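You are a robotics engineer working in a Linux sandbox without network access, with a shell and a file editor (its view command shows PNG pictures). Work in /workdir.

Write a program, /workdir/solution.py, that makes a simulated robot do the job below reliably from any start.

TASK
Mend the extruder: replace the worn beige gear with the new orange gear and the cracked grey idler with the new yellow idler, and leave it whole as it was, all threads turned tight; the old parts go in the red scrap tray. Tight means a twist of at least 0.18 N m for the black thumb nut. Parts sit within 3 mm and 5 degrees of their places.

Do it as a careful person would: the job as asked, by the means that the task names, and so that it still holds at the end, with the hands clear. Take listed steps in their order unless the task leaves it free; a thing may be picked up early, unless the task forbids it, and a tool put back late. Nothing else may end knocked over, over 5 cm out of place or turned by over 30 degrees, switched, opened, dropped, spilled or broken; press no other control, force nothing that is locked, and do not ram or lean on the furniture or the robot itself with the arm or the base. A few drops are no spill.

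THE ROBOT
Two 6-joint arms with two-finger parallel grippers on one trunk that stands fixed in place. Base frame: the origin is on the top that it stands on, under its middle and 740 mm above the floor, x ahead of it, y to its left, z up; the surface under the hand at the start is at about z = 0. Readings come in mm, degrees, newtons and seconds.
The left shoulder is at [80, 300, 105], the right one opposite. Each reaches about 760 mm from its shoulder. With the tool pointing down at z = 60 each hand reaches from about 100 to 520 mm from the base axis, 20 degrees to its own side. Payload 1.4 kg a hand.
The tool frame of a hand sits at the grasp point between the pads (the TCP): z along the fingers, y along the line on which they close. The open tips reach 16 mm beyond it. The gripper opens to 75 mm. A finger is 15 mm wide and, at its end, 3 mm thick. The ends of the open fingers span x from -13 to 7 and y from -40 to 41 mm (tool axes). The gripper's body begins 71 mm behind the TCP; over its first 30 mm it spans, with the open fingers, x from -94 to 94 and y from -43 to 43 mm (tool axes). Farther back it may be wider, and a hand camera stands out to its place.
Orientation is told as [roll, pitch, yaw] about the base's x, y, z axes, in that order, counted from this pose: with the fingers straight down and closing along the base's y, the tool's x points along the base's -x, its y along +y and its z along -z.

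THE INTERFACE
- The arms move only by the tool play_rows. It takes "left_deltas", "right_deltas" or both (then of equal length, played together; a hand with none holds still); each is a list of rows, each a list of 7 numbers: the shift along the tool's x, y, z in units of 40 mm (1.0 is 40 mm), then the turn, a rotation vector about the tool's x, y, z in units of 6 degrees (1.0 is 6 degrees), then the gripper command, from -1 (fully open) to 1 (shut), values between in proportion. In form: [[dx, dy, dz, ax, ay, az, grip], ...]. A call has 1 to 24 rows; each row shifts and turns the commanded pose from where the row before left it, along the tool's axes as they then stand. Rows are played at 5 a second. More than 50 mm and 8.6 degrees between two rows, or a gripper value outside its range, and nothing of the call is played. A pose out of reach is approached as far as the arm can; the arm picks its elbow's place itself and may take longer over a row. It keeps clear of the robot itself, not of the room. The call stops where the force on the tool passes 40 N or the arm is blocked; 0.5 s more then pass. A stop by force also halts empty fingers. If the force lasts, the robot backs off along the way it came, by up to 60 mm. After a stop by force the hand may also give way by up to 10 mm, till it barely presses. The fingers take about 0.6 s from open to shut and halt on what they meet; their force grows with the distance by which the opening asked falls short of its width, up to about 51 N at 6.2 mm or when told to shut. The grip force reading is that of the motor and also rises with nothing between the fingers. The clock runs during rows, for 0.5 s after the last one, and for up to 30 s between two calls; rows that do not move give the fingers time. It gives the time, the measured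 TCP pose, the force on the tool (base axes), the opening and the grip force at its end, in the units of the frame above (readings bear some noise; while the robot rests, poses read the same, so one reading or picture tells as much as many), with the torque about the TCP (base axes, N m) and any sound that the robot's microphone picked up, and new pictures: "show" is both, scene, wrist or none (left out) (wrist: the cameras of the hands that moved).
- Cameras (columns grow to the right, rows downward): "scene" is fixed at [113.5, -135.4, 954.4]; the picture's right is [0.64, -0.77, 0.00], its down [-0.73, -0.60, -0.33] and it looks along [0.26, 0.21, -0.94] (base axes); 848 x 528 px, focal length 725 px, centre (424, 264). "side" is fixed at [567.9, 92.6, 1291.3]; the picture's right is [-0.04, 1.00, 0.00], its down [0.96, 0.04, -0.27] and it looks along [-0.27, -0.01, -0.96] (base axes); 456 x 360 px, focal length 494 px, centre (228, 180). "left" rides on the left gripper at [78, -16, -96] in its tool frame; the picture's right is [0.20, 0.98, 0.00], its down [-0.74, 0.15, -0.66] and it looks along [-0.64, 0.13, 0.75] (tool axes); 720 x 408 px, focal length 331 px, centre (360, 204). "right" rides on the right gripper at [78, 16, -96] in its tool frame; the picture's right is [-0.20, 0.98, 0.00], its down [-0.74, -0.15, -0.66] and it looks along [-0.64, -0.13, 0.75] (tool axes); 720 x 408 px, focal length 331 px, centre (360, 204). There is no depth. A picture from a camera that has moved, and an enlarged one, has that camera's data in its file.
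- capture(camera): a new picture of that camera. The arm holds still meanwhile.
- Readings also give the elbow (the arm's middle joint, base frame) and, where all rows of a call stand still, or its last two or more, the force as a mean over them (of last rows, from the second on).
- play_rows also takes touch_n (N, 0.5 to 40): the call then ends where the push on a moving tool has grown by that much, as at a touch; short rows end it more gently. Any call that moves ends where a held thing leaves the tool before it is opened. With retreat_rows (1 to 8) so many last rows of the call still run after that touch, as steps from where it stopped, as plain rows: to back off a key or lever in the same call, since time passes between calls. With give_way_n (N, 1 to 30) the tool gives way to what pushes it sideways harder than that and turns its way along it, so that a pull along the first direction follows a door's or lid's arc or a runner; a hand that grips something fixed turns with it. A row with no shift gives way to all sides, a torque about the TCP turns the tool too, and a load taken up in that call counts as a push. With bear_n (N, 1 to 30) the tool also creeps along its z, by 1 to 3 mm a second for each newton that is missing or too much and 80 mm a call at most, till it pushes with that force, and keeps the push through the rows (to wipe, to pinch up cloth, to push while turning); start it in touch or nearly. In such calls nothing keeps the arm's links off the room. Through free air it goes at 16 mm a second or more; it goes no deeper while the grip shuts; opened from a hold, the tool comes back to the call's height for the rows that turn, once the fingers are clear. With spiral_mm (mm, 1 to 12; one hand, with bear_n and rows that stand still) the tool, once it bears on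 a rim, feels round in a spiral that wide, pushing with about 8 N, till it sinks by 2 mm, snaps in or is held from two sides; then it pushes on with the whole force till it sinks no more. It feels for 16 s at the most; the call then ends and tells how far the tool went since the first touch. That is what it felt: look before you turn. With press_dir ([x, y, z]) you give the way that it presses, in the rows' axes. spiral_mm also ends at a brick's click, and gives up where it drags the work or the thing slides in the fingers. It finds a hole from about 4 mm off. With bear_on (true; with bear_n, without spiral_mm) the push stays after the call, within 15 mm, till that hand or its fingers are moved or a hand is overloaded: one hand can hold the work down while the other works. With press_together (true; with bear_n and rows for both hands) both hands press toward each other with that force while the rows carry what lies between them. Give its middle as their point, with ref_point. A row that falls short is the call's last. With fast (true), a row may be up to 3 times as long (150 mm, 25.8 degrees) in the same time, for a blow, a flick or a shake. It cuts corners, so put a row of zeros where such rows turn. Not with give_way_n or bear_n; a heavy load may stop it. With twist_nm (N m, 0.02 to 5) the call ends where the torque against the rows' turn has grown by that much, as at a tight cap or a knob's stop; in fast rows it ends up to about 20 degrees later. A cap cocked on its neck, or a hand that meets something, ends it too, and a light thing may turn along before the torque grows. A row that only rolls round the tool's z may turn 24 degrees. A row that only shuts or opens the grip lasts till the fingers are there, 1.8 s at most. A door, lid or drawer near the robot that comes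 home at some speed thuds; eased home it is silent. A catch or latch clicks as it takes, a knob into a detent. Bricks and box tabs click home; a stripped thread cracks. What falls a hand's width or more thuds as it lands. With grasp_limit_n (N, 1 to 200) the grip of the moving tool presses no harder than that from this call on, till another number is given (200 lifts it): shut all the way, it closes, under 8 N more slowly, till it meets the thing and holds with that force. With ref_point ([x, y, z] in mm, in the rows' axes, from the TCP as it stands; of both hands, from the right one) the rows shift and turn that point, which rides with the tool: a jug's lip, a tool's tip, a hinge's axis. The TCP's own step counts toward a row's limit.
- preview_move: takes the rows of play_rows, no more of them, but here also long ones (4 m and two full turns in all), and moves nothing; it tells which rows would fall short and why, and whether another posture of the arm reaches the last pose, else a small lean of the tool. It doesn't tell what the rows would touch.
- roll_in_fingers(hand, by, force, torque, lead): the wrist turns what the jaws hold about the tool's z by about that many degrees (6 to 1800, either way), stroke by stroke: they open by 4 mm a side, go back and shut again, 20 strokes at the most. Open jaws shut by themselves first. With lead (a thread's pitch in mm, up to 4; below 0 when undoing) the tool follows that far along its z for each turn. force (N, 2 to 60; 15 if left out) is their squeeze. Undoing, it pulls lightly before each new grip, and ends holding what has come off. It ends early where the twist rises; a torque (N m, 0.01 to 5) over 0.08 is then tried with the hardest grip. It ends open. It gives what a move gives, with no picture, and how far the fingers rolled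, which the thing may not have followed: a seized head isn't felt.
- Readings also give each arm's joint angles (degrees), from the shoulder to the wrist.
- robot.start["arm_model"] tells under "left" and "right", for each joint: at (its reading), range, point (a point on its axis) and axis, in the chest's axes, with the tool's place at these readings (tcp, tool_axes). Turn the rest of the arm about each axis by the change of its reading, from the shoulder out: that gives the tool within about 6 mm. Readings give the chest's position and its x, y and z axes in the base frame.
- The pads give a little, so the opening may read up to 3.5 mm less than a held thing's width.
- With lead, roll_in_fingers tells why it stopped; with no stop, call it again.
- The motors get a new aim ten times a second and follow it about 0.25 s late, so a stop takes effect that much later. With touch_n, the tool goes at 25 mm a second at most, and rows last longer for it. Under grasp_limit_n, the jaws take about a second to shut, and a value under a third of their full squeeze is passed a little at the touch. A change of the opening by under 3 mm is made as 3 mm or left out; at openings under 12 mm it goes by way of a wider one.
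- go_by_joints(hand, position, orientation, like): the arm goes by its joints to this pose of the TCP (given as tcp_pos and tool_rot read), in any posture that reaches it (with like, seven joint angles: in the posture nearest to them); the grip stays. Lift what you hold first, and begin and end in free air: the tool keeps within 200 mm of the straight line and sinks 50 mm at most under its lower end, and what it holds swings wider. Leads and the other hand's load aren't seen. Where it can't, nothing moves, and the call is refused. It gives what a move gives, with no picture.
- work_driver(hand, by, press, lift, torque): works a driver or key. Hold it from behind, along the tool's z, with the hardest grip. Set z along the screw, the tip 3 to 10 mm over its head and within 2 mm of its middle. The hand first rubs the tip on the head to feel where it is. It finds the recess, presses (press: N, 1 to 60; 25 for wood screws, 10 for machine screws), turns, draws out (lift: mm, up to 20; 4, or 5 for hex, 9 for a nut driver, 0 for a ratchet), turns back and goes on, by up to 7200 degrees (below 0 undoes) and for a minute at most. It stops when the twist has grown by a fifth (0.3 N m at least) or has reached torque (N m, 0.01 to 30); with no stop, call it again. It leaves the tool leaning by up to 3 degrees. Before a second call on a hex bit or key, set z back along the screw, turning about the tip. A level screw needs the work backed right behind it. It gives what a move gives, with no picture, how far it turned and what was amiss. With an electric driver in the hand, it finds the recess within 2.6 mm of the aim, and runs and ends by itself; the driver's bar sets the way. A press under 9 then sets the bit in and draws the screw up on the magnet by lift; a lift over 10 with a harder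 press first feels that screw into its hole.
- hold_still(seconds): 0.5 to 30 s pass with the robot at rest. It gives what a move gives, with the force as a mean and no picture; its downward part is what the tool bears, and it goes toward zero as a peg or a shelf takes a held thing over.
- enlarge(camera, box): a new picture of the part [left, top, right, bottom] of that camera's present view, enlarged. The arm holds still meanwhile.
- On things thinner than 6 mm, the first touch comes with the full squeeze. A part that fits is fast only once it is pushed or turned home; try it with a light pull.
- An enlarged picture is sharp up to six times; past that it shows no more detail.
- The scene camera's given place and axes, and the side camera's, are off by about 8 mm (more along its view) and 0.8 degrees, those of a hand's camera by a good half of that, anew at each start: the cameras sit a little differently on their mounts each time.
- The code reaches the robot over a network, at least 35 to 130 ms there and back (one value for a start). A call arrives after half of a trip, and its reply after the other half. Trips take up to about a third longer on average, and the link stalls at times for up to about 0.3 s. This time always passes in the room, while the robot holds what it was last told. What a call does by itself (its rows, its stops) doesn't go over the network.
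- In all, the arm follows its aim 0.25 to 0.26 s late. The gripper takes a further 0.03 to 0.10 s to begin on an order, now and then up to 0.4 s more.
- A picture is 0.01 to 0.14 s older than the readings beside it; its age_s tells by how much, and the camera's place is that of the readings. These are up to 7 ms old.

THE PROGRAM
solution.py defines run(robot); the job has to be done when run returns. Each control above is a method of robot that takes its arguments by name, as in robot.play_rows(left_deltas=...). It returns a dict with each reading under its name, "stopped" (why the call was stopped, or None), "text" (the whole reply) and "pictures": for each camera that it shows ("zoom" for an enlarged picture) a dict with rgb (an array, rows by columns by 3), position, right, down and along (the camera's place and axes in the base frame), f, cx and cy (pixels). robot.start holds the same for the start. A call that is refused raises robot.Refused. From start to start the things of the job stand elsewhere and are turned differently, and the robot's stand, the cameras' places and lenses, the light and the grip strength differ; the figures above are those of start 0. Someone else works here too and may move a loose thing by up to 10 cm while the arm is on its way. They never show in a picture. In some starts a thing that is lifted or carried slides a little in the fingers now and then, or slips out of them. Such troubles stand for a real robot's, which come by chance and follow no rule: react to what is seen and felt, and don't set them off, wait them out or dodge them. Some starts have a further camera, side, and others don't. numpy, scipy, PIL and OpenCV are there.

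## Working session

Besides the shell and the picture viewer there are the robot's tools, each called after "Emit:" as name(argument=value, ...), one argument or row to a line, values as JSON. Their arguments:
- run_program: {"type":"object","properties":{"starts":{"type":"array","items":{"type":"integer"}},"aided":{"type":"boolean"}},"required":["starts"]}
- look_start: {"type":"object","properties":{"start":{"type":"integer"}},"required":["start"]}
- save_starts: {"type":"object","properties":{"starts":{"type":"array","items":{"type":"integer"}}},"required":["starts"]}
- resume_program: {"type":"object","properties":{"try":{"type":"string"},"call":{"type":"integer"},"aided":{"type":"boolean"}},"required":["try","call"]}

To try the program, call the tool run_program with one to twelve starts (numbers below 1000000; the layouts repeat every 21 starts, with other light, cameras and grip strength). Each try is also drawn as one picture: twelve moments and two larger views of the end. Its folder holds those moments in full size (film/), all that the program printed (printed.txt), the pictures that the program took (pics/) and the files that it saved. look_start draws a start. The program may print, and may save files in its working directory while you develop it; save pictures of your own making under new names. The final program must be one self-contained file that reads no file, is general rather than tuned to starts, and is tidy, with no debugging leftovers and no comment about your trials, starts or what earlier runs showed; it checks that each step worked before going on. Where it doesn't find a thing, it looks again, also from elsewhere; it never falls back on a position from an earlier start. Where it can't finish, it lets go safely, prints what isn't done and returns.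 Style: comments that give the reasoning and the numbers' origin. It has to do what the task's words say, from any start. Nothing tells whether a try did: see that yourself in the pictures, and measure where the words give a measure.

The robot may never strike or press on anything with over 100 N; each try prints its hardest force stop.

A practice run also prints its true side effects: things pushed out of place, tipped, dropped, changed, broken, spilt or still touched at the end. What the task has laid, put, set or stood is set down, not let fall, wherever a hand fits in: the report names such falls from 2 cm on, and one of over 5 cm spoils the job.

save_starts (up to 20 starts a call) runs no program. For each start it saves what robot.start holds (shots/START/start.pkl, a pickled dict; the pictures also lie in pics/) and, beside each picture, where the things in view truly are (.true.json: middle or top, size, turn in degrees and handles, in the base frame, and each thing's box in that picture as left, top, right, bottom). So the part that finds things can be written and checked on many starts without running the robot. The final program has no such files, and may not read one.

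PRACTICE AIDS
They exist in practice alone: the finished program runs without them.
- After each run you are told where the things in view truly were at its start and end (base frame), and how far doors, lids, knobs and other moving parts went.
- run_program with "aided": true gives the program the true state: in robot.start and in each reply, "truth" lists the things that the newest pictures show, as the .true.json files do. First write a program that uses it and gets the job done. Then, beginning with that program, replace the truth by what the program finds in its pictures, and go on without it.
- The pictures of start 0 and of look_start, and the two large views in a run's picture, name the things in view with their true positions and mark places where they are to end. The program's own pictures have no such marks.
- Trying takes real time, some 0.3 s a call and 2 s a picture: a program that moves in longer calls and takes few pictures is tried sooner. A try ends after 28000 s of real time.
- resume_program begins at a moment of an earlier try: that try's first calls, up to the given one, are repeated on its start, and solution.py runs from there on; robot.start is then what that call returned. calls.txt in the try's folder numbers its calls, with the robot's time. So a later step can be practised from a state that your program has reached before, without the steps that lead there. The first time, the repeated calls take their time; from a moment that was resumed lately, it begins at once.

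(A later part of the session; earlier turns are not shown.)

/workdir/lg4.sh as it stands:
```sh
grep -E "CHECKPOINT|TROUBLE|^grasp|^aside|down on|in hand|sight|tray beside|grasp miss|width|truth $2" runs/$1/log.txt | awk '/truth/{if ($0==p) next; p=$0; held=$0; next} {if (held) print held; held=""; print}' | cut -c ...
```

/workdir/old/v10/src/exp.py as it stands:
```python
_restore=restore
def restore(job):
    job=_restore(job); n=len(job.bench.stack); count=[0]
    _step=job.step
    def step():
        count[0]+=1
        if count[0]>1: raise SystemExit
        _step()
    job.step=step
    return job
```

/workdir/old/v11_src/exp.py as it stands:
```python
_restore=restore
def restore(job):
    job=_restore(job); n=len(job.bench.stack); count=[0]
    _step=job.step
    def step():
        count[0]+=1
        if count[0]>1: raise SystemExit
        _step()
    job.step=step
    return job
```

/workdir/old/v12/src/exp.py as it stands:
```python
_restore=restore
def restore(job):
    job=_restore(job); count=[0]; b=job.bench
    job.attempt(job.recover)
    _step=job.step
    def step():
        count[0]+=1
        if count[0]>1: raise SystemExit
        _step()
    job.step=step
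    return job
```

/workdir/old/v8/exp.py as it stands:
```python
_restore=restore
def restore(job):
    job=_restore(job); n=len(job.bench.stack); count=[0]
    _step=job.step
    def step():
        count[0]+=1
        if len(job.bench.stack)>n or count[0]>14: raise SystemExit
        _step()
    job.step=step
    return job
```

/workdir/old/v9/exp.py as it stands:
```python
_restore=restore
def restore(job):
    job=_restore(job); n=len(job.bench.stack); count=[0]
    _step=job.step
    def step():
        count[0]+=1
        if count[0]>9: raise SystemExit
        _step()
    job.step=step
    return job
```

```bash
cd /workdir && ls && ls runs | tail -20 && sh lg4.sh 087_start53 black 60
```

```text
build.py
cls.py
d1.py
d2.py
dev.py
dims.py
drops.sh
gearcases.pkl
gearres.pkl
lg.sh
lg2.sh
lg3.sh
lg4.sh
mkck.py
mont.py
off.py
old
ov.py
pics
runs
shots
solution.py
src
start0
sub.py
t1.py
t10.py
t11.py
t12.py
t13.py
t14.py
t15.py
t16.py
t17.py
t18.py
t19.py
t2.py
t20.py
t21.py
t22.py
t23.py
t24.py
t25.py
t26.py
t27.py
t28.py
t29.py
t3.py
t30.py
t31.py
t32.py
t33.py
t34.py
t35.py
t36.py
t37.py
t38.py
t39.py
t4.py
t40.py
t41.py
t42.py
t43.py
t44.py
t45.py
t46.py
t47.py
t48.py
t49.py
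t5.py
t50.py
t51.py
t52.py
t53.py
t6.py
t7.py
t8.py
t9.py
v
076_start138
076_start139
077_start129
078_start129
079_start129
080_start129
081_start129
082_start129
083_start129
084_start41
084_start44
084_start47
084_start50
084_start53
084_start56
084_start59
084_start61
085_start61
086_start56
087_start53
down on old gear 0.00 [244.06  37.21   4.53] [ 5.99 19.47]
down on old gear 0.16 [ 315.05 -106.35   28.9 ] [83.71 92.59]
sight old gear 0.65 [46.   49.39 24.37] [133.89 149.11]
down on old gear 0.75 [43.11 45.03 20.19] [131.37 171.05]
down on, closer 0.66 [42.67 42.53 13.  ] 177.26
grasp old gear 53 [-0.   -8.49 -2.19] lean 135.00 tool 45.00
TROUBLE the old gear is not where it was 
CHECKPOINT call 281 t 439.60 stack [] held None real 375.12
down on old gear 0.79 [43.41 42.63 12.58] [ 89.8  177.87]
down on, closer 0.67 [42.9  42.66 12.35] 176.55
grasp old gear 53 [ 0.   -8.49 -2.19] lean 135.00 tool 45.00
TROUBLE the old gear is not where it was 
CHECKPOINT call 303 t 467.10 stack [] held None real 395.64
down on old gear 0.78 [43.41 42.86 12.79] [135.84 176.68]
down on, closer 0.67 [43.39 41.68 10.51] 178.70
grasp old gear 53 [ 0.   -8.49 -2.19] lean 135.00 tool 45.00
TROUBLE the old gear is not where it was 
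CHECKPOINT call 328 t 499.70 stack [] held None real 420.33
down on new gear 0.63 [174.02 179.79  -6.01] [1.34 4.21]
grasp new gear 20 [ 0.   0.  28.5] lean 0.00 tool 0.00
  grasp miss 0.16 [ 0.03 -1.45 -0.16 -0.07  0.01  0.17]
  width 18.50
  in hand new gear 0.59 [-0.24  0.09 28.88] [ 0.23 -0.75 -0.68]
CHECKPOINT call 360 t 537.40 stack [] held new gear real 450.88
  in hand new gear 0.65 [-0.23  0.05 28.86] [ 0.34 -0.81 -0.6 ]
  in hand new gear 0.67 [-0.19  0.04 28.83] [ 0.35 -0.76 -0.58]
CHECKPOINT call 382 t 567.00 stack ['new gear'] held None real 485.50
down on new idler 0.78 [349.81 319.39   3.5 ] [132.94  13.93]
grasp new idler 66 [-0.  0. 19.] lean 0.00 tool 13.93
  grasp miss 0.54 [ 1.36  0.45 -0.54 -0.51  0.5   0.06]
  width 65.50
  in hand new idler 0.73 [-2.18  0.07 19.32] [0.46 0.1  0.08]
CHECKPOINT call 410 t 605.20 stack ['new gear'] held new idler real 517.74
  in hand new idler 0.81 [-2.01  0.01 19.04] [ 0.71 -0.05  0.1 ]
CHECKPOINT call 426 t 629.60 stack ['new gear', 'new idler'] held None real 543.75
down on cover 0.91 [394.43 168.59  -4.03] [-0.05  2.48]
grasp cover 28 [ 0.   9.  17.5] lean 0.00 tool 0.00
  grasp miss 0.88 [-0.27  0.73 -0.88 -0.18 -0.01 -0.05]
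  width 26.90
  in hand cover 0.78 [-8.66 -0.05 18.34] [0.51 0.09 0.18]
CHECKPOINT call 454 t 661.60 stack ['new gear', 'new idler'] held cover real 566.35
  in hand cover 0.73 [-8.56 -0.09 18.01] [ 0.76 -0.16  0.29]
TROUBLE the arm was stopped (stopped in row 2 (left hand): the force on the tool passed its limit at 40 N (the readings are from after the s
CHECKPOINT call 466 t 679.20 stack ['new gear', 'new idler'] held cover real 585.64
```

```bash
cd /workdir && wc -l src/*.py && cat src/job.py
```

```text
   311 src/arm.py
   392 src/bench.py
    90 src/dbg.py
    10 src/exp.py
    81 src/geo.py
     6 src/head.py
   770 src/job.py
    83 src/parts.py
   250 src/see.py
   123 src/shapes.py
  2116 total
from bench import *  # DEV


# ------------------------------------------------------------------------------------------------
# Handling: finding, taking, laying down and fitting one part
# ------------------------------------------------------------------------------------------------

# Joints 2 to 6 for looking round, with the camera 320 mm up; the others show what the first hides.
SURVEYS = [(-20, 100, 85, 105, -60), (-10, 90, 85, 105, -75), (-30, 110, 85, 105, -60)]
HOVER = 25.0   # over a grasp, the fingertips are then at least 12 mm above the part
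SLACK = 16.0   # the fingers open this much wider than the part


class Handler:
    def __init__(self, robot):
        self.robot, self.arm = robot, Arm(robot)
        self.bench = Bench(robot, self.arm)
        self.surveys = 0
        self.failed = []   # poses of the tool that led to trouble, so that the next try is made another way

    # --- choosing poses

    def clearance(self, T, opening, but):
        """The least gap between the hand at T and what stands on the bench, other than the part `but`."""
        bench = self.bench
        shape = whole_hand(opening)
        hand = apply(T, shape.points[::5])
        # The leaflets lean back by 27 degrees; 20 are counted on.
        gaps = [bench.from_map(bench.leaflets, hand - np.outer(hand[:, 2], 0.36 * X)) - 5,
                np.linalg.norm(hand[:, :2], axis=1) - np.interp(hand[:, 2], (50, 120), (60, 35)),   # the robot's mast
                np.linalg.norm((hand - self.arm.chain.base)[:, :2], axis=1) - 50]                   # the arm's foot
        things = [(bench.assembly(but), bench.extruder), (TRAY_WALLS, bench.tray.pose)]
        things += [(part.shape, part.pose) for part in bench.parts if part is not but]
        for thing, at in things:
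            if at is not None and np.linalg.norm((at - T)[:2, 3]) < 260:
                gaps += [thing.distance(apply(inv(at), hand)), shape.distance(apply(inv(T) @ at, thing.points[::2]))]
        return min(gap.min() for gap in gaps)

    def strain(self, T, opening, but=None):
        """A cost for being near the joints' limits or near other things; inf where it can't be done."""
        arm = self.arm
        margin = min(arm.chain.margin(arm.joints_for(raised(T, h))) for h in (0, np.clip(125 - T[2, 3], 0, HOVER)))
        if margin < 2:
            return np.inf
        gap = self.clearance(T, opening, but)
        return np.inf if gap < -3 else max(0, 8 - margin) + max(0, 12 - gap) * 0.7

    def cheapest(self, options, but=None, low=True, further=lambda T, opening: 0):
        """Of options (cost, tool pose, opening, ...), the one of least cost, further cost and strain, or None.
        Only a low hand can meet the robot's body."""
        best, least = None, np.inf
        for option in sorted(options, key=lambda o: o[0]):
            if option[0] >= least:
                break
            total = option[0] + self.strain(option[1], option[2], but)
            total += 5 * sum(np.abs(nudge_between(T, option[1])).max() < 20 for T in self.failed)
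            if total < least:
                total += further(option[1], option[2])
            if total < least and low:
                total += self.arm.nearness_to_body(option[1])
            if total < least:
                best, least = option, total
        return best

    def seat_for(self, part, in_hand, width):
        """The pose in the extruder in which the arm can seat a part held like this, or None."""
        # The tool may lean by 20 degrees, and it must push near the holes.
        if tilt_of(in_hand) < 160 or np.linalg.norm(apply(inv(in_hand), 16 * Z)[:2]) > 42:
            return None
        # A round part may be turned, a gear by whole teeth.
        seats = [part.seat @ spin(k * TOOTH) for k in ((0, 8, -8, 17) if part.is_round else (0,))]
        choice = self.cheapest([(4 * k, self.bench.extruder @ seat @ inv(in_hand), round(width + SLACK), seat)
                                for k, seat in enumerate(seats)], part, low=False)
        return choice and choice[3]

    def over_stud(self, tips, wrist):
        """The tool on the stud's axis, with the fingertips at that height and the last joint near that angle."""
        extruder = self.bench.extruder
        return extruder @ grasp(0, tips, self.arm.chain.bearing(extruder[:3, 3]) + wrist - yaw_of(extruder))

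    # --- finding things

    def look_from(self, T):
        arm = self.arm
        arm.travel(T)
        if not arm.holding and arm.opening < OPEN - 3:
            arm.set_opening(OPEN)
        arm.settle(T)

    def survey(self):
        arm, posture = self.arm, SURVEYS[self.surveys % len(SURVEYS)]
        self.surveys += 1
        arm.swing(np.array([arm.aim[0], *posture]))
        if not arm.holding:
            arm.set_opening(3)   # shut, the fingers hide least
        looks = []
        for bearing in np.linspace(-75, 75, 6) * (1 if arm.aim[0] < 0 else -1):
            arm.play([np.array([bearing, *posture])], rest=2)
            looks.append(self.bench.look())
        return looks

    def best_sight(self, looks, part):
        QUIET[0] = True  # DEV
        score, look, fit = max(((s, look, fit) for look in looks for s, fit in [self.bench.detect(look, part)]),
                               key=lambda found: found[0])
        QUIET[0] = False  # DEV
        say('sight', part and part.name, score, fit and fit.pose[:3, 3], fit and np.r_[yaw_of(fit.pose), tilt_of(fit.pose)])  # DEV
        return (look, fit) if score > 0.4 else (None, None)

    def take_stock(self):
        """Finds the extruder, the tray and the spares, and calibrates the camera and the arm."""
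        arm = self.arm
        bench = self.bench = Bench(self.robot, arm)
        arm.error[:] = 0
        arm.play([np.array([0, 0, 85, 84, 90, 0])])   # back from the leaflet, which may stand close
        arm.set_opening(OPEN)
        for bearing in (0, -30, 30):
            arm.play([np.array([bearing, *SURVEYS[0]])], rest=2)
            if bench.calibrate_camera():
                break
        looks = []
        for _ in SURVEYS:
            looks += self.survey()
            look, fit = self.best_sight(looks, None)
            if fit:
                break
        else:
            raise Trouble('the extruder was not found')
        bench.learn(look, fit)
        for other in looks:
            if other is not look:
                bench.see_extruder(other, (8, 8, 8, 2, 2, 2))
        bench.draw_map(looks)
        # Near sights with the wrist turned different ways tell the joints' errors apart.
        sights = 0
        for wrist in (80, 0, -80):
            T = self.over_stud(115, wrist)
            if self.strain(T, OPEN) < np.inf:
                self.look_from(T)
                sights += bench.see_extruder(bench.look(), (8, 8, 8, 2, 2, 2)) is not None
        if not sights:
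            raise Trouble('what looked like the extruder does not from near by')
        bench.draw_map(looks)
        for part in (bench.tray, bench.new_gear, bench.new_idler):
            fit = self.best_sight(looks, part)[1]
            part.pose = fit and fit.pose

    def look_down_on(self, spot, turn):
        """A look from over a spot of the table, or from beside it, with all that is held well above everything.
        The wrist turns by about that much for it."""
        arm, options = self.arm, []
        inward = unit(self.bench.extruder[:3, 3] - spot)
        for yaw, aside in product(range(0, 360, 30), (0, 50, 90)):
            with suppress(Trouble):
                q = arm.reach(pose((spot + aside * inward) * [1, 1, 0]) @ grasp(0, 130 if arm.holding else 118, yaw))
                q[3] = min(q[3], arm.chain.high[3] - 4)
                options.append((abs(abs(q[5] - arm.aim[5]) - turn) / 90 + aside / 6, arm.tool_at(q), OPEN))
        choice = self.cheapest(options)
        if choice is None:
            return None
        self.look_from(choice[1])
        return self.bench.look()

    def find_near(self, part):
        """Looks where a loose thing is thought to be, if need be again and from the other side."""
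        bench = self.bench
        for turn in (0, 180):
            look = self.look_down_on(apply(part.pose, part.shape.middle), turn)
            score, fit = bench.detect(look, part, near=True) if look else (0, None)
            say('down on', part.name, score, fit and fit.pose[:3, 3], fit and np.r_[yaw_of(fit.pose), tilt_of(fit.pose)])  # DEV
            if score > 0.4:
                if part.tumbled:
                    if part.pin_holes and fit.pose[:3, 2] @ part.pose[:3, 2] < 0:
                        fit.pose = fit.pose @ part.turned_over   # as it was, unless its holes show otherwise
                    look = bench.look(apply(fit.pose, part.shape.points))
                    fit = bench.fit_loose(look, part, fit.pose, [3, 3, 4, 5, 5, 3])
                    say('down on, closer', fit.quality, fit.pose[:3, 3], tilt_of(fit.pose))  # DEV
                    bench.see_tray_beside(look, fit.pose)
                part.pose = bench.above_table(look, part, lying_flat(fit.pose, 7))
                return True
        part.not_at.append(part.pose[:3, 3])
        part.pose = None
        return False

    def find(self, part):
        """A loose thing may have been moved since it was seen; if it isn't near, the bench is searched."""
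        for searches_left in range(len(SURVEYS), -1, -1):
            if part.pose is not None and self.find_near(part):
                return
            if searches_left:
                fit = self.best_sight(self.survey(), part)[1]
                part.pose = fit and fit.pose
        raise Trouble(f'the {part.name} was not found')

    def inspect(self, part):
        """A close look at a part's seat: the extruder's pose, and the part's (None if it isn't there)."""
        bench = self.bench
        look = bench.look(apply(bench.extruder @ part.seat, part.shape.points))
        extruder = bench.see_extruder(look)
        if extruder is None:
            raise Trouble('the extruder does not look as it should')
        found = bench.see_seated(look, part, extruder)
        say('  seated', part.name, found is not None and nudge_between(extruder @ part.seat, found))  # DEV
        return extruder, found

    # --- taking a part

    def hover_over_seated(self, part):
        """Over a part on the extruder. Gives the tool's pose for the grasp, the grasp and its width."""
        arm, bench = self.arm, self.bench
        seat = bench.extruder @ part.seat
        options = [(3 * cost, seat @ G, width + SLACK, G, width) for G, width, cost in part.grasps]
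        choice = self.cheapest(options, part, low=False)
        if choice is None:
            raise Trouble(f'the {part.name} is out of reach')
        _, T, _, G, width = choice
        arm.travel(raised(T, HOVER))
        arm.set_opening(width + SLACK)
        arm.settle_within(raised(T, HOVER), 2.5)
        extruder, found = self.inspect(part)
        if found is None:
            bench.stack.remove(part)
            raise Trouble(f'the {part.name} is not on its seat')
        if part is bench.old_gear:   # turned like this one, the new gear will mesh with the pinion
            bench.new_gear.seat = part.seat @ spin(yaw_of(inv(extruder @ part.seat) @ found))
        return raised(extruder @ part.seat @ G, max(part.height(extruder, found), 0)), G, width

    def grasps_of(self, part, lying):
        """Options for grasping a loose part that lies so, with the tool tipped about the fingers' closing line."""
        floor = apply(lying, part.shape.points)[:, 2].min()
        for (upright, width, cost), lean in product(part.grasps, np.arange(-180, 180, 7.5)):
            if lean and by_faces(upright):   # the same as a turn of the part
                continue
            G, hand = nudged(upright, lean * np.eye(6)[4], 12 * Z), whole_hand(width + SLACK).points
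            poses = [lying @ spin(yaw) for yaw in (range(0, 360, 15) if part.is_round else (0,))]
            poses = [at for at in poses if tilt_of(at @ G) > 130]
            if not poses:
                continue
            # The fingers stop up to 4 mm short, so as to keep over the part's own flange and over the table.
            G = G @ pose(min(part.shape.distance(apply(G, hand)).min() - 1.2, 0) * Z)
            if part.shape.distance(apply(G, hand)).min() < 0.5:
                continue
            # A grasp that doesn't do for the seat costs a detour: the part is laid down and taken anew.
            if part in self.bench.whole:
                cost += abs(lean) / 3
                if self.seat_for(part, inv(G), width) is None:
                    cost += 5 + 2 * len(part.laid)
                    cost += min((rest for rest, *_ in self.ways_to_lie(part, inv(G), width)), default=180) / 2
            for at in poses:
                short = max(floor + 1.2 - apply(at @ G, hand)[:, 2].min(), 0)
                T = at @ G @ pose(short / (at @ G)[2, 2] * Z)
                away = abs(yaw_of(T @ inv(self.arm.tool)))
                if short < 4:
                    yield (cost + (180 - tilt_of(T)) / 6 + short / 2 + part.is_round * away / 90,
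                           T, width + SLACK, inv(at) @ T, width)

    def choose_grasp(self, part):
        def try_out(T, opening):
            """As they shut, the fingers must not catch anything along with the part, such as the tray's wall.
            If they don't, they are set to that opening, because the robot reckons its room with them as they stand."""
            if any(self.clearance(T, opening - share * SLACK, part) < -3 for share in (0.5, 1)):
                return np.inf
            if abs(self.arm.opening - min(opening, OPEN)) > 3:
                self.arm.set_opening(opening)
            return 0

        choice = self.cheapest(self.grasps_of(part, part.pose), part, further=try_out)
        if choice is None:
            raise Trouble(f'there is no room to grasp the {part.name}')
        return choice

    def hover_over_loose(self, part):
        """Over a loose part, once a close look has shown it where the hand expects it."""
        arm, bench = self.arm, self.bench
        self.find(part)
        back, failed, planned_for = pose((0, 0, -HOVER)), self.failed, None
        for slack in (3, 3, 3, 4, 5, 6):
            if planned_for is None or np.abs(nudge_between(planned_for, part.pose)).max() > 10:
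                self.failed = failed
                _, T, _, G, width = self.choose_grasp(part)
                say('grasp', part.name, width, G[:3, 3], 'lean', 180 - tilt_of(G), 'tool', 180 - tilt_of(T))  # DEV
                self.failed = failed + [T]             # it counts as failed until the part is in hand
                part.pose = planned_for = T @ inv(G)   # a round part's yaw is taken to suit the grasp
< truncated lines 295-459 >
...ide(self):
        arm, bench = self.arm, self.bench
        for _ in range(3):
            T = self.free_spot()
            bench.held.laid.append(T @ bench.in_hand)
            arm.travel(raised(T, max(arm.travel_height - T[2, 3], 125)))
            look = bench.look()
            if bench.is_bare(look, apply(T @ bench.in_hand, bench.held.shape.points)):
                break
            say('  not bare')  # DEV
            bench.draw_map([look])   # something was put there meanwhile
        self.set_down(T)

    def scrap(self):
        """Into the tray: the idler at its far end, the gear at its near end."""
        arm, bench, part = self.arm, self.bench, self.bench.held
        self.find(bench.tray)
        tray = levelled(bench.tray.pose)
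        tray[2, 3] = 0
        bench.tray.pose = tray = tray @ spin(180 * (tray[:3, 0] @ (tray[:3, 3] - arm.chain.base) < 0))
        things = [(TRAY_WALLS, tray)] + [(p.shape, p.pose) for p in bench.parts if p.pose is not None]
        ways = [(cost + 20 * (part.is_round and rest == 90), lying)   # on edge, a gear could roll
                for rest, cost, lying, _ in self.ways_to_lie(part, bench.in_hand, arm.opening)]
        ways, options = sorted(ways, key=lambda way: way[0])[:3], []
        for (cost, lying), x, y, yaw in product(ways, range(-48, 49, 8), (-8, 0, 8), range(-180, 180, 30)):
            at = tray @ pose((x, y, TRAY_FLOOR)) @ spin(yaw) @ lying
            gap = min(shape.distance(apply(inv(its) @ at, part.shape.points[::4])).min() for shape, its in things)
            cost += abs(x - (-44 if part.is_round else 26)) / 5 + abs(yaw) / 120 + max(10 - gap, 0) / 2
            options.append((cost, at @ inv(bench.in_hand), round(arm.opening + SLACK)))
        choice = self.cheapest(options, part)
        if choice is None:
            raise Trouble(f'the {part.name} can not be brought into the tray')
        self.set_down(choice[1])
        fit = bench.fit(bench.look(apply(part.pose, part.shape.points)), part, part.pose, [3, 3, 3, 2, 2, 3])
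        if fit.quality > 0.3:
            part.pose = fit.pose
        self.find(bench.tray)   # it may have been moved meanwhile
        say('  scrapped', fit.quality, apply(inv(bench.tray.pose) @ part.pose, part.shape.middle))  # DEV

    # --- fitting a part

    def line_up(self, seat, height):
        """Hovers over the seat till the camera shows the held part in line, to within the 0.8 mm that the chamfers
        of pins and holes take up. Gives the tool's pose when seated."""
        arm, bench = self.arm, self.bench
        T = bench.extruder @ seat @ inv(bench.in_hand)
        arm.travel(raised(T, height))
        for slack in (1.5, 0.6, 0.6, 0.6, 0.9):
            arm.settle_within(raised(T, height), slack)
            look = self.look_at_held()
            extruder = bench.see_extruder(look, (2, 2, 2, 0.6, 0.6, 0.6)) if self.check_hold(look) else None
            if extruder is None:
                raise Trouble(f'the {bench.held.name} can not be lined up with its seat')
            T = extruder @ seat @ inv(bench.in_hand)
            if arm.is_at(raised(T, height), 0.8):
                break
        return T

    def push_down(self, T, height, end):
        """Lowers the tool from that height over T till it is held up by about 8 N; the soft joints push with
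        about 1 N for each millimetre that the tool stays behind. Gives the height left, and how far it is behind."""
        arm = self.arm
        while True:
            step = np.clip(height - end + 9, 4, 8)
            arm.shift(-step * Z, 2)
            height -= step
            left = arm.tool[2, 3] - T[2, 3]
            say('  push', height, left, nudge_between(T, arm.tool), arm.reply['left_force'])  # DEV
            if left - height > 9 or height < end - 12:
                return left, left - height

    def put_on(self, seat):
        """Brings the held part down over the stud or the pins."""
        arm, part, end = self.arm, self.bench.held, self.bench.held.stands
        # A gear that stands on the pinion's teeth is tried a third of a tooth either way.
        for turn in (0, 0, 1, -1, 0, 1, -1):
            T = self.line_up(seat @ spin(turn * TOOTH / 3 if part.toothed else 0), part.entry + 6)
            left, pressed = self.push_down(T, part.entry + 6, end)
            if left < end + 2.5:
                arm.shift((pressed - 3) * Z)
                return
            arm.shift((pressed + part.entry + 8 - left) * Z, 3)
        raise Trouble(f'the {part.name} does not go on')

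    def install(self, seat):
        bench, part = self.bench, self.bench.held
        self.put_on(seat)
        self.let_go()
        bench.stack.append(part)
        extruder, found = self.inspect(part)
        if found is None or part.sits_wrong(extruder, found):
            part.astray = True
            raise Trouble(f'the {part.name} does not sit as it should')


# ------------------------------------------------------------------------------------------------
# The job
# ------------------------------------------------------------------------------------------------

class Job(Handler):
    STROKE = 220.0     # the wrist can turn through 236 degrees
    NUT_TIPS = 93.0    # the fingertips then hold 8 mm of the nut's rim and pass 5 mm over the cover
    OFF_NUT = 44.0     # an opening that clears the nut by 9 mm a side and stays inside the idler's pins
    TIGHT = 0.5        # N m as read. The wrist's friction is about 0.1 of it, which leaves twice the 0.18 asked for

    def __init__(self, robot):
        super().__init__(robot)
        self.stocked = self.tight = False

    # --- the nut

    def tips(self):
        return apply(inv(self.bench.extruder) @ self.arm.tool, 16 * Z)[2]

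    def has_nut(self):
        """It is 25.4 mm across, less what the pads give."""
        return 21 < self.arm.opening < 28

    def nut_height(self, wrist):
        """Goes over the stud and sees how high the nut stands over its seat."""
        arm, bench = self.arm, self.bench
        T = self.over_stud(self.NUT_TIPS + HOVER, wrist)
        if np.abs(nudge_between(T, arm.tool)).max() > 20:
            arm.travel(T)
        arm.set_opening(self.OFF_NUT)
        arm.settle_within(T, 2.5)
        extruder, found = self.inspect(bench.nut)
        if found is None:
            bench.stack.remove(bench.nut)
            raise Trouble('the thumb nut is not on the stud')
        return bench.nut.height(extruder, found)

    def grip_nut(self, height, wrist):
        """Takes the nut from 12 mm higher up, where the hand can turn freely."""
        arm = self.arm
        arm.renew_aim()
        tips = self.NUT_TIPS + 0.7 * max(height, 0)
        arm.settle(self.over_stud(tips + 12, wrist), onward=-12 * Z)
        if self.tips() < self.NUT_TIPS - 2:
            arm.shift(6 * Z, 2)
        say('  at nut', height, nudge_between(self.over_stud(tips, wrist), arm.tool))  # DEV
        arm.set_opening(0)
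        if not self.has_nut():
            raise Trouble('the fingers did not close on the thumb nut')

    def pull_off_nut(self):
        """Pulls till the nut follows or 10 N are read; the joints' friction takes up to 5 N and 12 mm of the pull."""
        arm, before = self.arm, self.tips()
        for step in (18, 4, 4, 4):
            arm.shift(step * Z)
            say('  pull', step, before, self.tips(), arm.reply['left_force'], arm.opening)  # DEV
            if self.tips() - before > 5:
                self.lift(self.bench.nut, grasp(0, 3, -90))
                return True
            if arm.reply['left_force'][2] < -10:
                break
        arm.set_opening(self.OFF_NUT)
        return False

    def unscrew(self):
        """Stroke by stroke, each with a pull to feel whether the nut has come off."""
        arm, half = self.arm, self.STROKE / 2
        self.tight = False
        height = self.nut_height(-half)
        if height > THREAD - 1.5:   # a nut that sits in the thread's very beginning lifts off, but doesn't turn back
            self.grip_nut(height, -half)
            if self.pull_off_nut():
                return
        while height < THREAD + 3:
            self.grip_nut(height, -half)
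            arm.roll(self.STROKE)
            if self.pull_off_nut():
                return
            height += PITCH * self.STROKE / 360
            arm.roll(-self.STROKE, 22)
        raise Trouble('the thumb nut does not come off')

    def screw_down(self):
        """Stroke by stroke till the twist rises, then on in steps of 3 degrees, each worth 0.05 N m."""
        arm, half = self.arm, self.STROKE / 2
        height = self.nut_height(half)
        for _ in range(int((max(height, 0) + 2) / PITCH * 360 / self.STROKE) + 1):
            self.grip_nut(height, half)
            if height > 3:
                arm.shift(-5 * Z)   # a light push, so that the thread takes
            start = arm.aim[5]
            if arm.roll(-self.STROKE, 10, twist_nm=0.2):
                # The pads rock over the nut's ridges, so the twist may dip for some steps.
                for _ in range(min(15, int((arm.aim[5] - arm.chain.low[5] - 4) / 3))):
                    arm.roll(-3, 1.5)
                    say('  wind', arm.q[5], arm.reply['left_ft_torque'][2], self.tips(), arm.opening)  # DEV
                    if arm.reply['left_ft_torque'][2] > self.TIGHT:
                        return self.check_tight()
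            turned = start - arm.aim[5]
            height -= PITCH * turned / 360
            arm.set_opening(self.OFF_NUT)
            arm.play([arm.reach(self.over_stud(self.NUT_TIPS + 12, half - turned))])
            arm.roll(turned, 22)
        raise Trouble('the thumb nut does not get tight')

    def check_tight(self):
        """The twist counts if the fingers had the nut alone and it is down on the cover."""
        arm = self.arm
        on_nut = self.has_nut() and self.tips() > self.NUT_TIPS - 4
        arm.roll(3)   # takes the wind-up out of the wrist
        arm.set_opening(self.OFF_NUT)
        arm.shift(HOVER * Z)
        height = self.nut_height(np.clip(arm.aim[5], -100, 100))
        if not -2.5 < height < 2:
            self.bench.nut.astray = True
            raise Trouble('the thumb nut has jammed on the thread or is upside down')
        self.tight = on_nut

    # --- what comes next

    def in_tray(self, part):
        """Its middle is at least 7 mm inside the walls, and no higher than when it lies on the other part."""
        tray = self.bench.tray.pose
        if tray is None or part.pose is None:
            return False
        return (np.abs(apply(inv(tray) @ part.pose, part.shape.middle)) < [70, 36, 35]).all()

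    def left_to_do(self):
        bench = self.bench
        jobs = [f'the {part.name} is not in the scrap tray' for part in bench.old if not self.in_tray(part)]
        jobs += [f'the {part.name} is not fitted' for k, part in enumerate(bench.whole)
                 if bench.stack[:k + 1] != bench.whole[:k + 1] or part.astray]
        return jobs + ['the thumb nut is not tight'] * (not self.tight)

    def step(self):
        """Does the one thing that comes next as matters stand."""
        bench = self.bench
        stack, held = bench.stack, bench.held
        in_order = stack == bench.whole[:len(stack)] and not any(part.astray for part in stack)
        wanted = bench.whole[len(stack)] if in_order and len(stack) < len(bench.whole) else None
        if not self.stocked:
            self.take_stock()
            self.stocked = True
        elif held in bench.old:
            self.scrap()
        elif held and held is wanted and (seat := self.seat_for(held, bench.in_hand, self.arm.opening)) is not None:
            self.install(seat)
        elif held:
            self.lay_aside()
        elif bench.fallen:
            self.trace_fallen(bench.fallen.pop())
        elif not in_order:
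            top = stack[-1]
            self.unscrew() if top is bench.nut else self.take(top)
            top.astray = False
        elif wanted:
            self.take(wanted)
        elif not self.tight:
            self.screw_down()
        else:
            self.take(next(part for part in bench.old if not self.in_tray(part)))

    def trace_fallen(self, part):
        """A part that has slipped out may have dropped onto its seat. Anywhere else it is taken up at once."""
        bench = self.bench
        if part.pose is not None and np.linalg.norm((part.pose - bench.extruder @ part.seat)[:2, 3]) < 15:
            self.look_from(self.over_stud(115, -60))
            extruder, found = self.inspect(part)
            if found is not None:
                bench.stack.append(part)
                bench.fallen.clear()
                part.pose, part.astray = None, part.sits_wrong(extruder, found)
                return
        self.take(part)

    def recover(self):
        """After trouble: the hand goes up, open unless it holds a part."""
        arm, bench = self.arm, self.bench
        if bench.held and not arm.holding:
            part, bench.held = bench.held, None
            part.pose, part.tumbled = levelled(arm.tool @ bench.in_hand), True
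            part.pose[2, 3] = 0
            bench.fallen = [part] * 3
        if not arm.holding and arm.grip > 0.9:
            arm.set_opening(arm.opening + SLACK)
        arm.rise()

    def attempt(self, *actions):
        """Tells whether the actions went through. A picture that can't be worked out is trouble like any other."""
        try:
            for action in actions:
                action()
            return True
        except (Trouble, self.robot.Refused, ArithmeticError, ValueError) as trouble:
            print('Trouble:', trouble)
            say('TROUBLE', trouble, '' if isinstance(trouble, Trouble) else __import__('traceback').format_exc())  # DEV
            return False

    def mend(self):
        """Steps on till all is done, or till twelve troubles have come with no new state of things between them."""
        states, troubles, well = set(), 0, True
        for _ in range(120):   # the job as such takes 20 steps
            state = (*self.bench.stack, *self.left_to_do())
            if state not in states:
                states.add(state)
                troubles = 0
            if not self.left_to_do() or troubles >= 12:
                return
            well = self.attempt(self.step) if well else self.attempt(self.recover, self.step)
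            troubles += not well
            checkpoint(self)  # DEV

    def retire(self):
        """Leaves the hand empty and clear of everything."""
        if self.bench.held:
            self.lay_aside()
        self.arm.swing(np.array([self.arm.aim[0], *SURVEYS[0]]))


def run(robot):
    job = Job(robot)
    job = restore(job)  # DEV
    job.mend()
    for _ in range(3):
        if job.attempt(job.recover, job.retire):
            break
    left = job.left_to_do()
    print('Not done: ' + '; '.join(left) if left else 'Done.')
```

```bash
cd /workdir && sed -n 280,452p src/job.py
```

```text
                _, T, _, G, width = self.choose_grasp(part)
                say('grasp', part.name, width, G[:3, 3], 'lean', 180 - tilt_of(G), 'tool', 180 - tilt_of(T))  # DEV
                self.failed = failed + [T]             # it counts as failed until the part is in hand
                part.pose = planned_for = T @ inv(G)   # a round part's yaw is taken to suit the grasp
                arm.travel(T @ back)
                arm.set_opening(width + SLACK)
            arm.settle_within(part.pose @ G @ back, 1.5, 3)
            look = bench.look(apply(part.pose, part.shape.points))
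            fit = bench.fit_loose(look, part, part.pose, [4, 4, 4, 4, 4, 0.01 if part.is_round else 4])
            # Glare may take half of its colour and shade all of it, but nothing else has a gear's teeth.
            match = 1 if part.toothed and fit.quality > 0.55 else fit.match
            if min(fit.quality, match) < 0.45 or fit.quality + match < 1.1:
                part.not_at.append(part.pose[:3, 3])
                break
            part.pose, before = lying_flat(fit.pose, 5), part.pose
            if np.abs(nudge_between(before @ G, part.pose @ G)).max() < slack:
                return part.pose @ G, G, width
        raise Trouble(f'the {part.name} is not where it was')

    def take(self, part):
        arm = self.arm
        seated = part in self.bench.stack
        T, G, width = self.hover_over_seated(part) if seated else self.hover_over_loose(part)
        arm.settle(T @ pose((0, 0, -HOVER)), onward=HOVER * T[:3, 2])
        short = -nudge_between(T, arm.tool)[2]
        if 1.5 < short < 6:
            arm.shift(min(short, 5) * T[:3, 2])
        say('  grasp miss', short, nudge_between(T, arm.tool))  # DEV
        # In the free the tool ends within 4 mm. Fingers that shut while they bear on a light thing flick it away.
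        if np.linalg.norm(nudge_between(T, arm.tool)[:3]) > 8:
            arm.shift(-HOVER * T[:3, 2])
            raise Trouble(f'the fingers do not get down to the {part.name}')
        arm.set_opening(0)
        say('  width', arm.opening)  # DEV
        # The pads give by up to 3.5 mm; a fallen part may be caught a little askew.
        if not width - 5 < arm.opening < width + (7 if part.tumbled else 3):
            raise Trouble(f'the fingers did not close on the {part.name}')
        self.failed.clear()
        self.lift(part, G)

    def lift(self, part, G):
        arm, bench = self.arm, self.bench
        arm.holding, bench.held, bench.in_hand, bench.fallen = True, part, inv(G), []
        arm.overhang = np.linalg.norm(part.shape.points - G[:3, 3], axis=1).max()
        if part in bench.stack:
            bench.stack.remove(part)
            part.pose = bench.extruder @ part.seat
            arm.shift((part.entry + 8) * Z, 3)
        else:
            arm.shift(25 * Z)
        arm.rise()
        part.pose = None
        self.check_hold(self.look_at_held())

    def look_at_held(self):
        return self.bench.look(apply(self.arm.tool @ self.bench.in_hand, self.bench.held.shape.points))

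    def check_hold(self, look):
        """How the part sits in the fingers. They centre and square it, but it can slide and swivel between them."""
        bench, part = self.bench, self.bench.held
        across = np.abs(bench.in_hand[1, :3])
        tool, best = self.arm.tool_at(look.q), None
        for slide, widen in ((0, 1), (6, 1), (12, 1), (0, 2.5), (8, 2.5)):
            spread = np.r_[widen * (4 - 3.2 * across), widen * (1.2 + 5 * across)]
            spread[5] *= 0.001 if part.is_round else 1
            fit = bench.fit_loose(look, part, raised(tool @ bench.in_hand, -slide), spread)
            best = fit if best is None or fit.quality > best.quality else best
            if best.quality > 0.58:
                break
        if best.quality > 0.4:
            bench.in_hand = inv(tool) @ best.pose
        say('  in hand', part.name, best.quality, bench.in_hand[:3, 3], turn_of(bench.in_hand @ part.grasps[0][0]))  # DEV
        return best.quality > 0.4

    # --- laying a part down

    def let_go(self):
        arm = self.arm
        arm.holding, self.bench.held = False, None
        arm.set_opening(arm.opening + SLACK)
        arm.shift(-HOVER * arm.tool[:3, 2])

    def set_down(self, T):
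        """Lowers the held part till it stands, with the tool near T, and lets go."""
        arm, bench, part = self.arm, self.bench, self.bench.held
        self.failed.append(T)   # until the part is down
        arm.travel(raised(T, 8))
        arm.settle(raised(T, 8), onward=-10 * Z)
        for _ in range(4):
            # Friction alone keeps the tool up to 5 mm over its aim; more shows that the part stands.
            behind = (arm.tool - arm.tool_at(arm.aim - arm.lag))[2, 3]
            say('  set down', behind, arm.tool[2, 3] - T[2, 3])  # DEV
            if behind > 5.5:
                break
            arm.shift(-4 * Z, 2)
        arm.shift(max(behind - 2, 0) * Z)
        part.pose = lying_flat(arm.tool @ bench.in_hand, 40)
        # An idler's or the cover's two faces are so alike that, once it has fallen, each look checks them anew.
        part.tumbled = tilt_of(T @ bench.in_hand) > 7 or part.tumbled and not part.is_round
        self.failed.clear()
        self.let_go()

    @staticmethod
    def ways_to_lie(part, in_hand, width):
        """Poses on the table's origin in which a part held like this can be let go with the hand clear of the table:
        (the tilt at which it comes to rest, the cost of its toppling and the tool's leaning, pose, hand)."""
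        for turn, (rest, (least, most)) in product(np.arange(-175, 181, 5), part.rests.items()):
            tilt, lying = abs(turn), pose(R=rotvec(turn * in_hand[1, :3])) @ pose(-part.shape.middle)
            if by_faces(inv(in_hand)):   # it can then only be stood on edge again
                tilt, lying = 90, pose(R=rotvec(90 * X)) @ lying
            lean = 180 - tilt_of(lying @ inv(in_hand))
            # On edge, the idler and the cover stand on their long straight side.
            steady = part.is_round or not 45 < tilt < 135 or lying[2, 1] < -0.5
            if least <= tilt <= most and steady and lean < 75:
                lying = raised(lying, -apply(lying, part.shape.points)[:, 2].min())
                hand = apply(lying @ inv(in_hand), whole_hand(round(width + SLACK)).points)
                if hand[:, 2].min() > -3:
                    yield rest, abs(tilt - rest) / 4 + lean / 8, lying, hand

    def free_spot(self):
        """The tool's pose for laying the held part on bare mat, as near upright and as it will be seated as may be."""
        arm, bench, part = self.arm, self.bench, self.bench.held
        room = bench.room
        for other in bench.parts:
            if other.pose is not None:
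                away = (bench.cells - apply(other.pose, other.shape.middle))[..., :2]
                room = np.minimum(room, np.linalg.norm(away, axis=-1) - other.radius)
        spots = bench.cells[::3, ::3][room[::3, ::3] > 10]
        # Nearer the mast, or farther out, the hand couldn't come at the part from all sides.
        spots = spots[(np.linalg.norm(spots, axis=1) > 135) & (np.linalg.norm(spots - arm.chain.base, axis=1) < 430)]
        # Best are spots near the extruder, in front of the robot and at the arm's middle reach.
        out = np.linalg.norm(spots - arm.chain.base, axis=1)
        costs = np.linalg.norm(spots - bench.extruder[:3, 3], axis=1) / 100 + 3 * (spots[:, 0] < 40)
        costs += np.interp(out, (150, 230, 280, 460), (6, 0.5, 0, 3))
        # The wrist must also reach the grasp that does for the seat, as that is how it will be taken up.
        later = min(part.grasps, key=lambda g: self.seat_for(part, inv(g[0]), g[1]) is None)[0]
        options, best_grasps = [], {}

        def hemmed_in(T, _):
            """A cost if, lying there, it leaves no room for any of the best grasps. A round part has many."""
            at = lying_flat(T @ bench.in_hand, 80)
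            side = round(tilt_of(at) / 90)
            if side not in best_grasps:
                grasps = [] if part.is_round else sorted(self.grasps_of(part, at), key=lambda g: g[0])
                best_grasps[side] = [g for g in grasps[:3] if g[0] < grasps[0][0] + 20]
            strains = (self.strain(at @ G, opening, part) for _, _, opening, G, _ in best_grasps[side])
            return 0 if part.is_round or any(strain < 8 for strain in strains) else 12

        ways = [(rest / 2 + cost, *way) for rest, cost, *way in self.ways_to_lie(part, bench.in_hand, arm.opening)]
        for (cost, lying, hand), yaw in product(sorted(ways, key=lambda way: way[0])[:5], range(-180, 180, 20)):
            # The part needs room, also to topple, and so does what there is of the hand under 25 mm.
            points, turn = apply(lying, part.shape.points[::5]), spin(yaw_of(bench.extruder) + yaw)
            outline = np.r_[points, points - np.outer(points[:, 2], lying[:3, 2]), hand[hand[:, 2] < 25][::3]]
            spare = bench.from_map(room, spots[:, None] + apply(turn, outline)).min(axis=1)
            T = turn @ lying @ inv(bench.in_hand)
            wrist = 0 if part.is_round else np.abs(arm.chain.wrist(turn @ lying @ later, spots))
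            totals = costs + cost + abs(yaw) / 180 + np.maximum(30 - spare, 0) / 6 + np.clip(wrist - 95, 0, 40) / 3
            for at in part.laid:   # another place or turn may give the hand the room that it lacked
                totals += 4 * (abs(yaw_of(turn @ lying @ inv(at))) < 50)
                totals += 4 * (np.linalg.norm(spots - at[:3, 3], axis=1) < 80)
            options += [(total, pose(spot) @ T, round(arm.opening + SLACK))
                        for spot, total in zip(spots[spare > 6], totals[spare > 6])]
        choice = self.cheapest(options, part, further=hemmed_in)
        if choice is None:
            raise Trouble(f'there is no room to lay the {part.name} down')
        say('aside', part.name, choice[0], (choice[1] @ bench.in_hand)[:3, 3], yaw_of(choice[1] @ bench.in_hand), 'tilt', tilt_of(choice[1] @ bench.in_hand), 'tool', 180 - tilt_of(choice[1]), len(options))  # DEV
        return choice[1]

    def lay_aside(self):
        arm, bench = self.arm, self.bench
        for _ in range(3):
            T = self.free_spot()
            bench.held.laid.append(T @ bench.in_hand)
```

```bash
cd /workdir && tail -40 runs/087_start53/log.txt; tail -20 runs/087_start53/calls.txt; ls runs/087_start53 runs/087_start53/pics | tail -40; cat src/exp.py
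```

```text
LOOK 54 t 649.30 tcp [395.1  177.92  42.97]
  fit 54 cover q 0.80 n 545 match 1.00 area 13767 [ 0.02 -0.75  0.67  0.02  0.43 -0.22]
  play 21 [-0.34 -1.18 -0.7   0.6  -0.42 -0.55] [-0.1, 0.3, 2.8] -0.11 44.10 None 
  grasp miss 0.88 [-0.27  0.73 -0.88 -0.18 -0.01 -0.05]
  play 2 [-0.34 -1.11 -0.73  0.68 -0.37 -0.46] [-2.4, 2.6, 2.4] -0.02 26.90 None 
  width 26.90
  play 8 [-0.37  0.47  0.75 -0.45 -0.41 -0.43] [-3.1, 2.3, -1.8] -0.03 26.90 None 
  play 10 [-0.47  1.74  0.38 -0.25 -0.59 -0.7 ] [1.8, 0.9, -3.7] -0.04 26.90 None 
  resync [-0.46  1.74  0.29 -0.16 -0.59 -0.69] None 
LOOK 55 t 661.60 tcp [393.98 178.28 149.01]
  fit 55 cover q 0.78 n 422 match 0.98 area 16778 [-0.04  0.34 -0.86  0.09  0.51 -0.18]
  in hand cover 0.78 [-8.66 -0.05 18.34] [0.51 0.09 0.18]
CHECKPOINT call 454 t 661.60 stack ['new gear', 'new idler'] held cover real 566.35
  play 10 [-0.43  1.13 -0.5   0.52  0.02 -0.82] [4.7, -2.8, 2.9] -0.02 26.90 None 
  play 1 [-0.42  1.15 -0.53  0.53  0.03 -0.71] [4.5, -4.1, 2.1] -0.08 26.90 None 
  play 11 [-0.24 -0.46 -0.58  0.78 -0.43 -0.7 ] [2.0, 0.4, 1.2] -0.09 26.90 None 
  miss [ 0.08 -0.49  2.64  0.58  0.64  0.18]
LOOK 56 t 668.10 tcp [269.85 138.57 123.09]
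  fit 56 cover q 0.73 n 412 match 0.98 area 16869 [-0.05  0.11  0.38 -0.25  0.25 -0.11]
  in hand cover 0.73 [-8.56 -0.09 18.01] [ 0.76 -0.16  0.29]
  fit 56 extruder q 0.88 n 345 match 0.92 area 7336 [-0.58 -0.42  0.09 -0.04  0.06 -0.23]
  learn [ 0.58  0.42 -0.09  0.04 -0.06  0.23] -> [ 0.2  -0.09 -0.05  2.55  0.3  -2.76  0.49 -0.01] [269.76 129.48   0.44]
  miss [0.65 0.07 2.44 0.77 0.42 0.07]
  play 6 [-0.29 -0.57 -0.81  0.77 -0.47 -0.44] [-0.3, 1.2, 2.5] -0.04 26.90 None 
  push 19 17.91 [ -0.16   0.87 -17.9    0.55   0.14  -0.24] [-0.3, 1.2, 2.5]
  play 6 [-0.27 -0.61 -0.85  0.83 -0.47 -0.42] [-0.2, 1.4, 3.2] -0.03 26.90 None 
  push 11 10.21 [ -0.25   0.83 -10.2    0.55   0.14  -0.24] [-0.2, 1.4, 3.2]
  play 6 [-0.28 -0.56 -0.62  0.7  -0.48 -0.43] [1.2, 0.3, 2.3] -0.03 26.90 None 
  push 3 1.03 [-0.04  0.58 -1.02  0.66  0.24 -0.24] [1.2, 0.3, 2.3]
  play 6 [-0.22 -0.91 -1.89  2.11 -0.4  -0.37] [3.4, -1.4, 9.9] -0.09 26.90 None 
  push -5 0.20 [-0.33  0.78 -0.2   0.45  0.15 -0.24] [3.4, -1.4, 9.9]
  play 4 [-0.04 -1.35 -2.25  2.64 -0.1  -0.19] [1.5, -2.1, 13.4] -0.07 26.90 None 
  push -9 -0.11 [-0.21  0.6   0.12  0.04  0.17 -0.24] [1.5, -2.1, 13.4]
  play 4 [-0.02 -1.7  -2.77  3.3  -0.01 -0.07] [1.9, -3.2, 14.7] 0.01 26.90 None 
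  push -13 -0.23 [-0.1   0.6   0.23 -0.17  0.08 -0.35] [1.9, -3.2, 14.7]
  play 4 [-0.03 -1.38 -1.14  1.34 -0.01 -0.08] [1.3, -0.8, 3.1] -0.05 26.90 stopped in row 2 (left hand): the force on the tool passed its limit at 40 N (the readings are from after the stop); the commanded pose is now the measured one stops so far: 1, the hardest at 40 N | stopped in row 2 (left hand): the force on the tool passed its limit at 40 N (the readings are from after the stop); the commanded pose is now the measured one
TROUBLE the arm was stopped (stopped in row 2 (left hand): the force on the tool passed its limit at 40 N (the readings are from after the stop); the commanded pose is now the measured one) 
CHECKPOINT call 466 t 679.20 stack ['new gear', 'new idler'] held cover real 585.64
  play 5 [-0.15  0.12  1.53 -1.01  0.04 -0.17] [-0.5, 1.0, -2.9] 0.00 26.90 None stops so far: 1, the hardest at 40 N
  resync [-0.08  0.12  1.06 -0.61 -0.03 -0.09] None stops so far: 1, the hardest at 40 N
450 658.3 s preview_move
451 660.9 s play_rows
452 661.6 s go_by_joints
453 661.7 s capture
454 661.8 s enlarge
455 664.5 s play_rows
456 665.3 s play_rows
457 668.1 s play_rows
458 668.1 s capture
459 668.3 s enlarge
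460 670.2 s play_rows
461 672.0 s play_rows
462 673.8 s play_rows
463 675.6 s play_rows
464 677.0 s play_rows
465 678.4 s play_rows
466 679.2 s play_rows
467 679.3 s preview_move
468 680.9 s play_rows
469 681.7 s go_by_joints
411_left.json
411_left.png
412_zoom.json
412_zoom.png
426_left.json
426_left.png
427_zoom.json
427_zoom.png
436_left.json
436_left.png
447_left.json
447_left.png
448_zoom.json
448_zoom.png
455_left.json
455_left.png
456_zoom.json
456_zoom.png
460_left.json
460_left.png
461_zoom.json
461_zoom.png
472_left.json
472_left.png
473_zoom.json
473_zoom.png
482_left.json
482_left.png
492_left.json
492_left.png
493_zoom.json
493_zoom.png
501_left.json
501_left.png
502_zoom.json
502_zoom.png
506_left.json
506_left.png
507_zoom.json
507_zoom.png
_restore=restore
def restore(job):
    job=_restore(job); count=[0]; b=job.bench; g=b.held or b.fallen[0]
    _step=job.step
    def step():
        count[0]+=1
        if count[0]>9 or (job.in_tray(g) and not b.held and not b.fallen if g in b.old else g in b.stack): print('OVER',count); raise SystemExit
        _step()
    job.step=step
    return job
```

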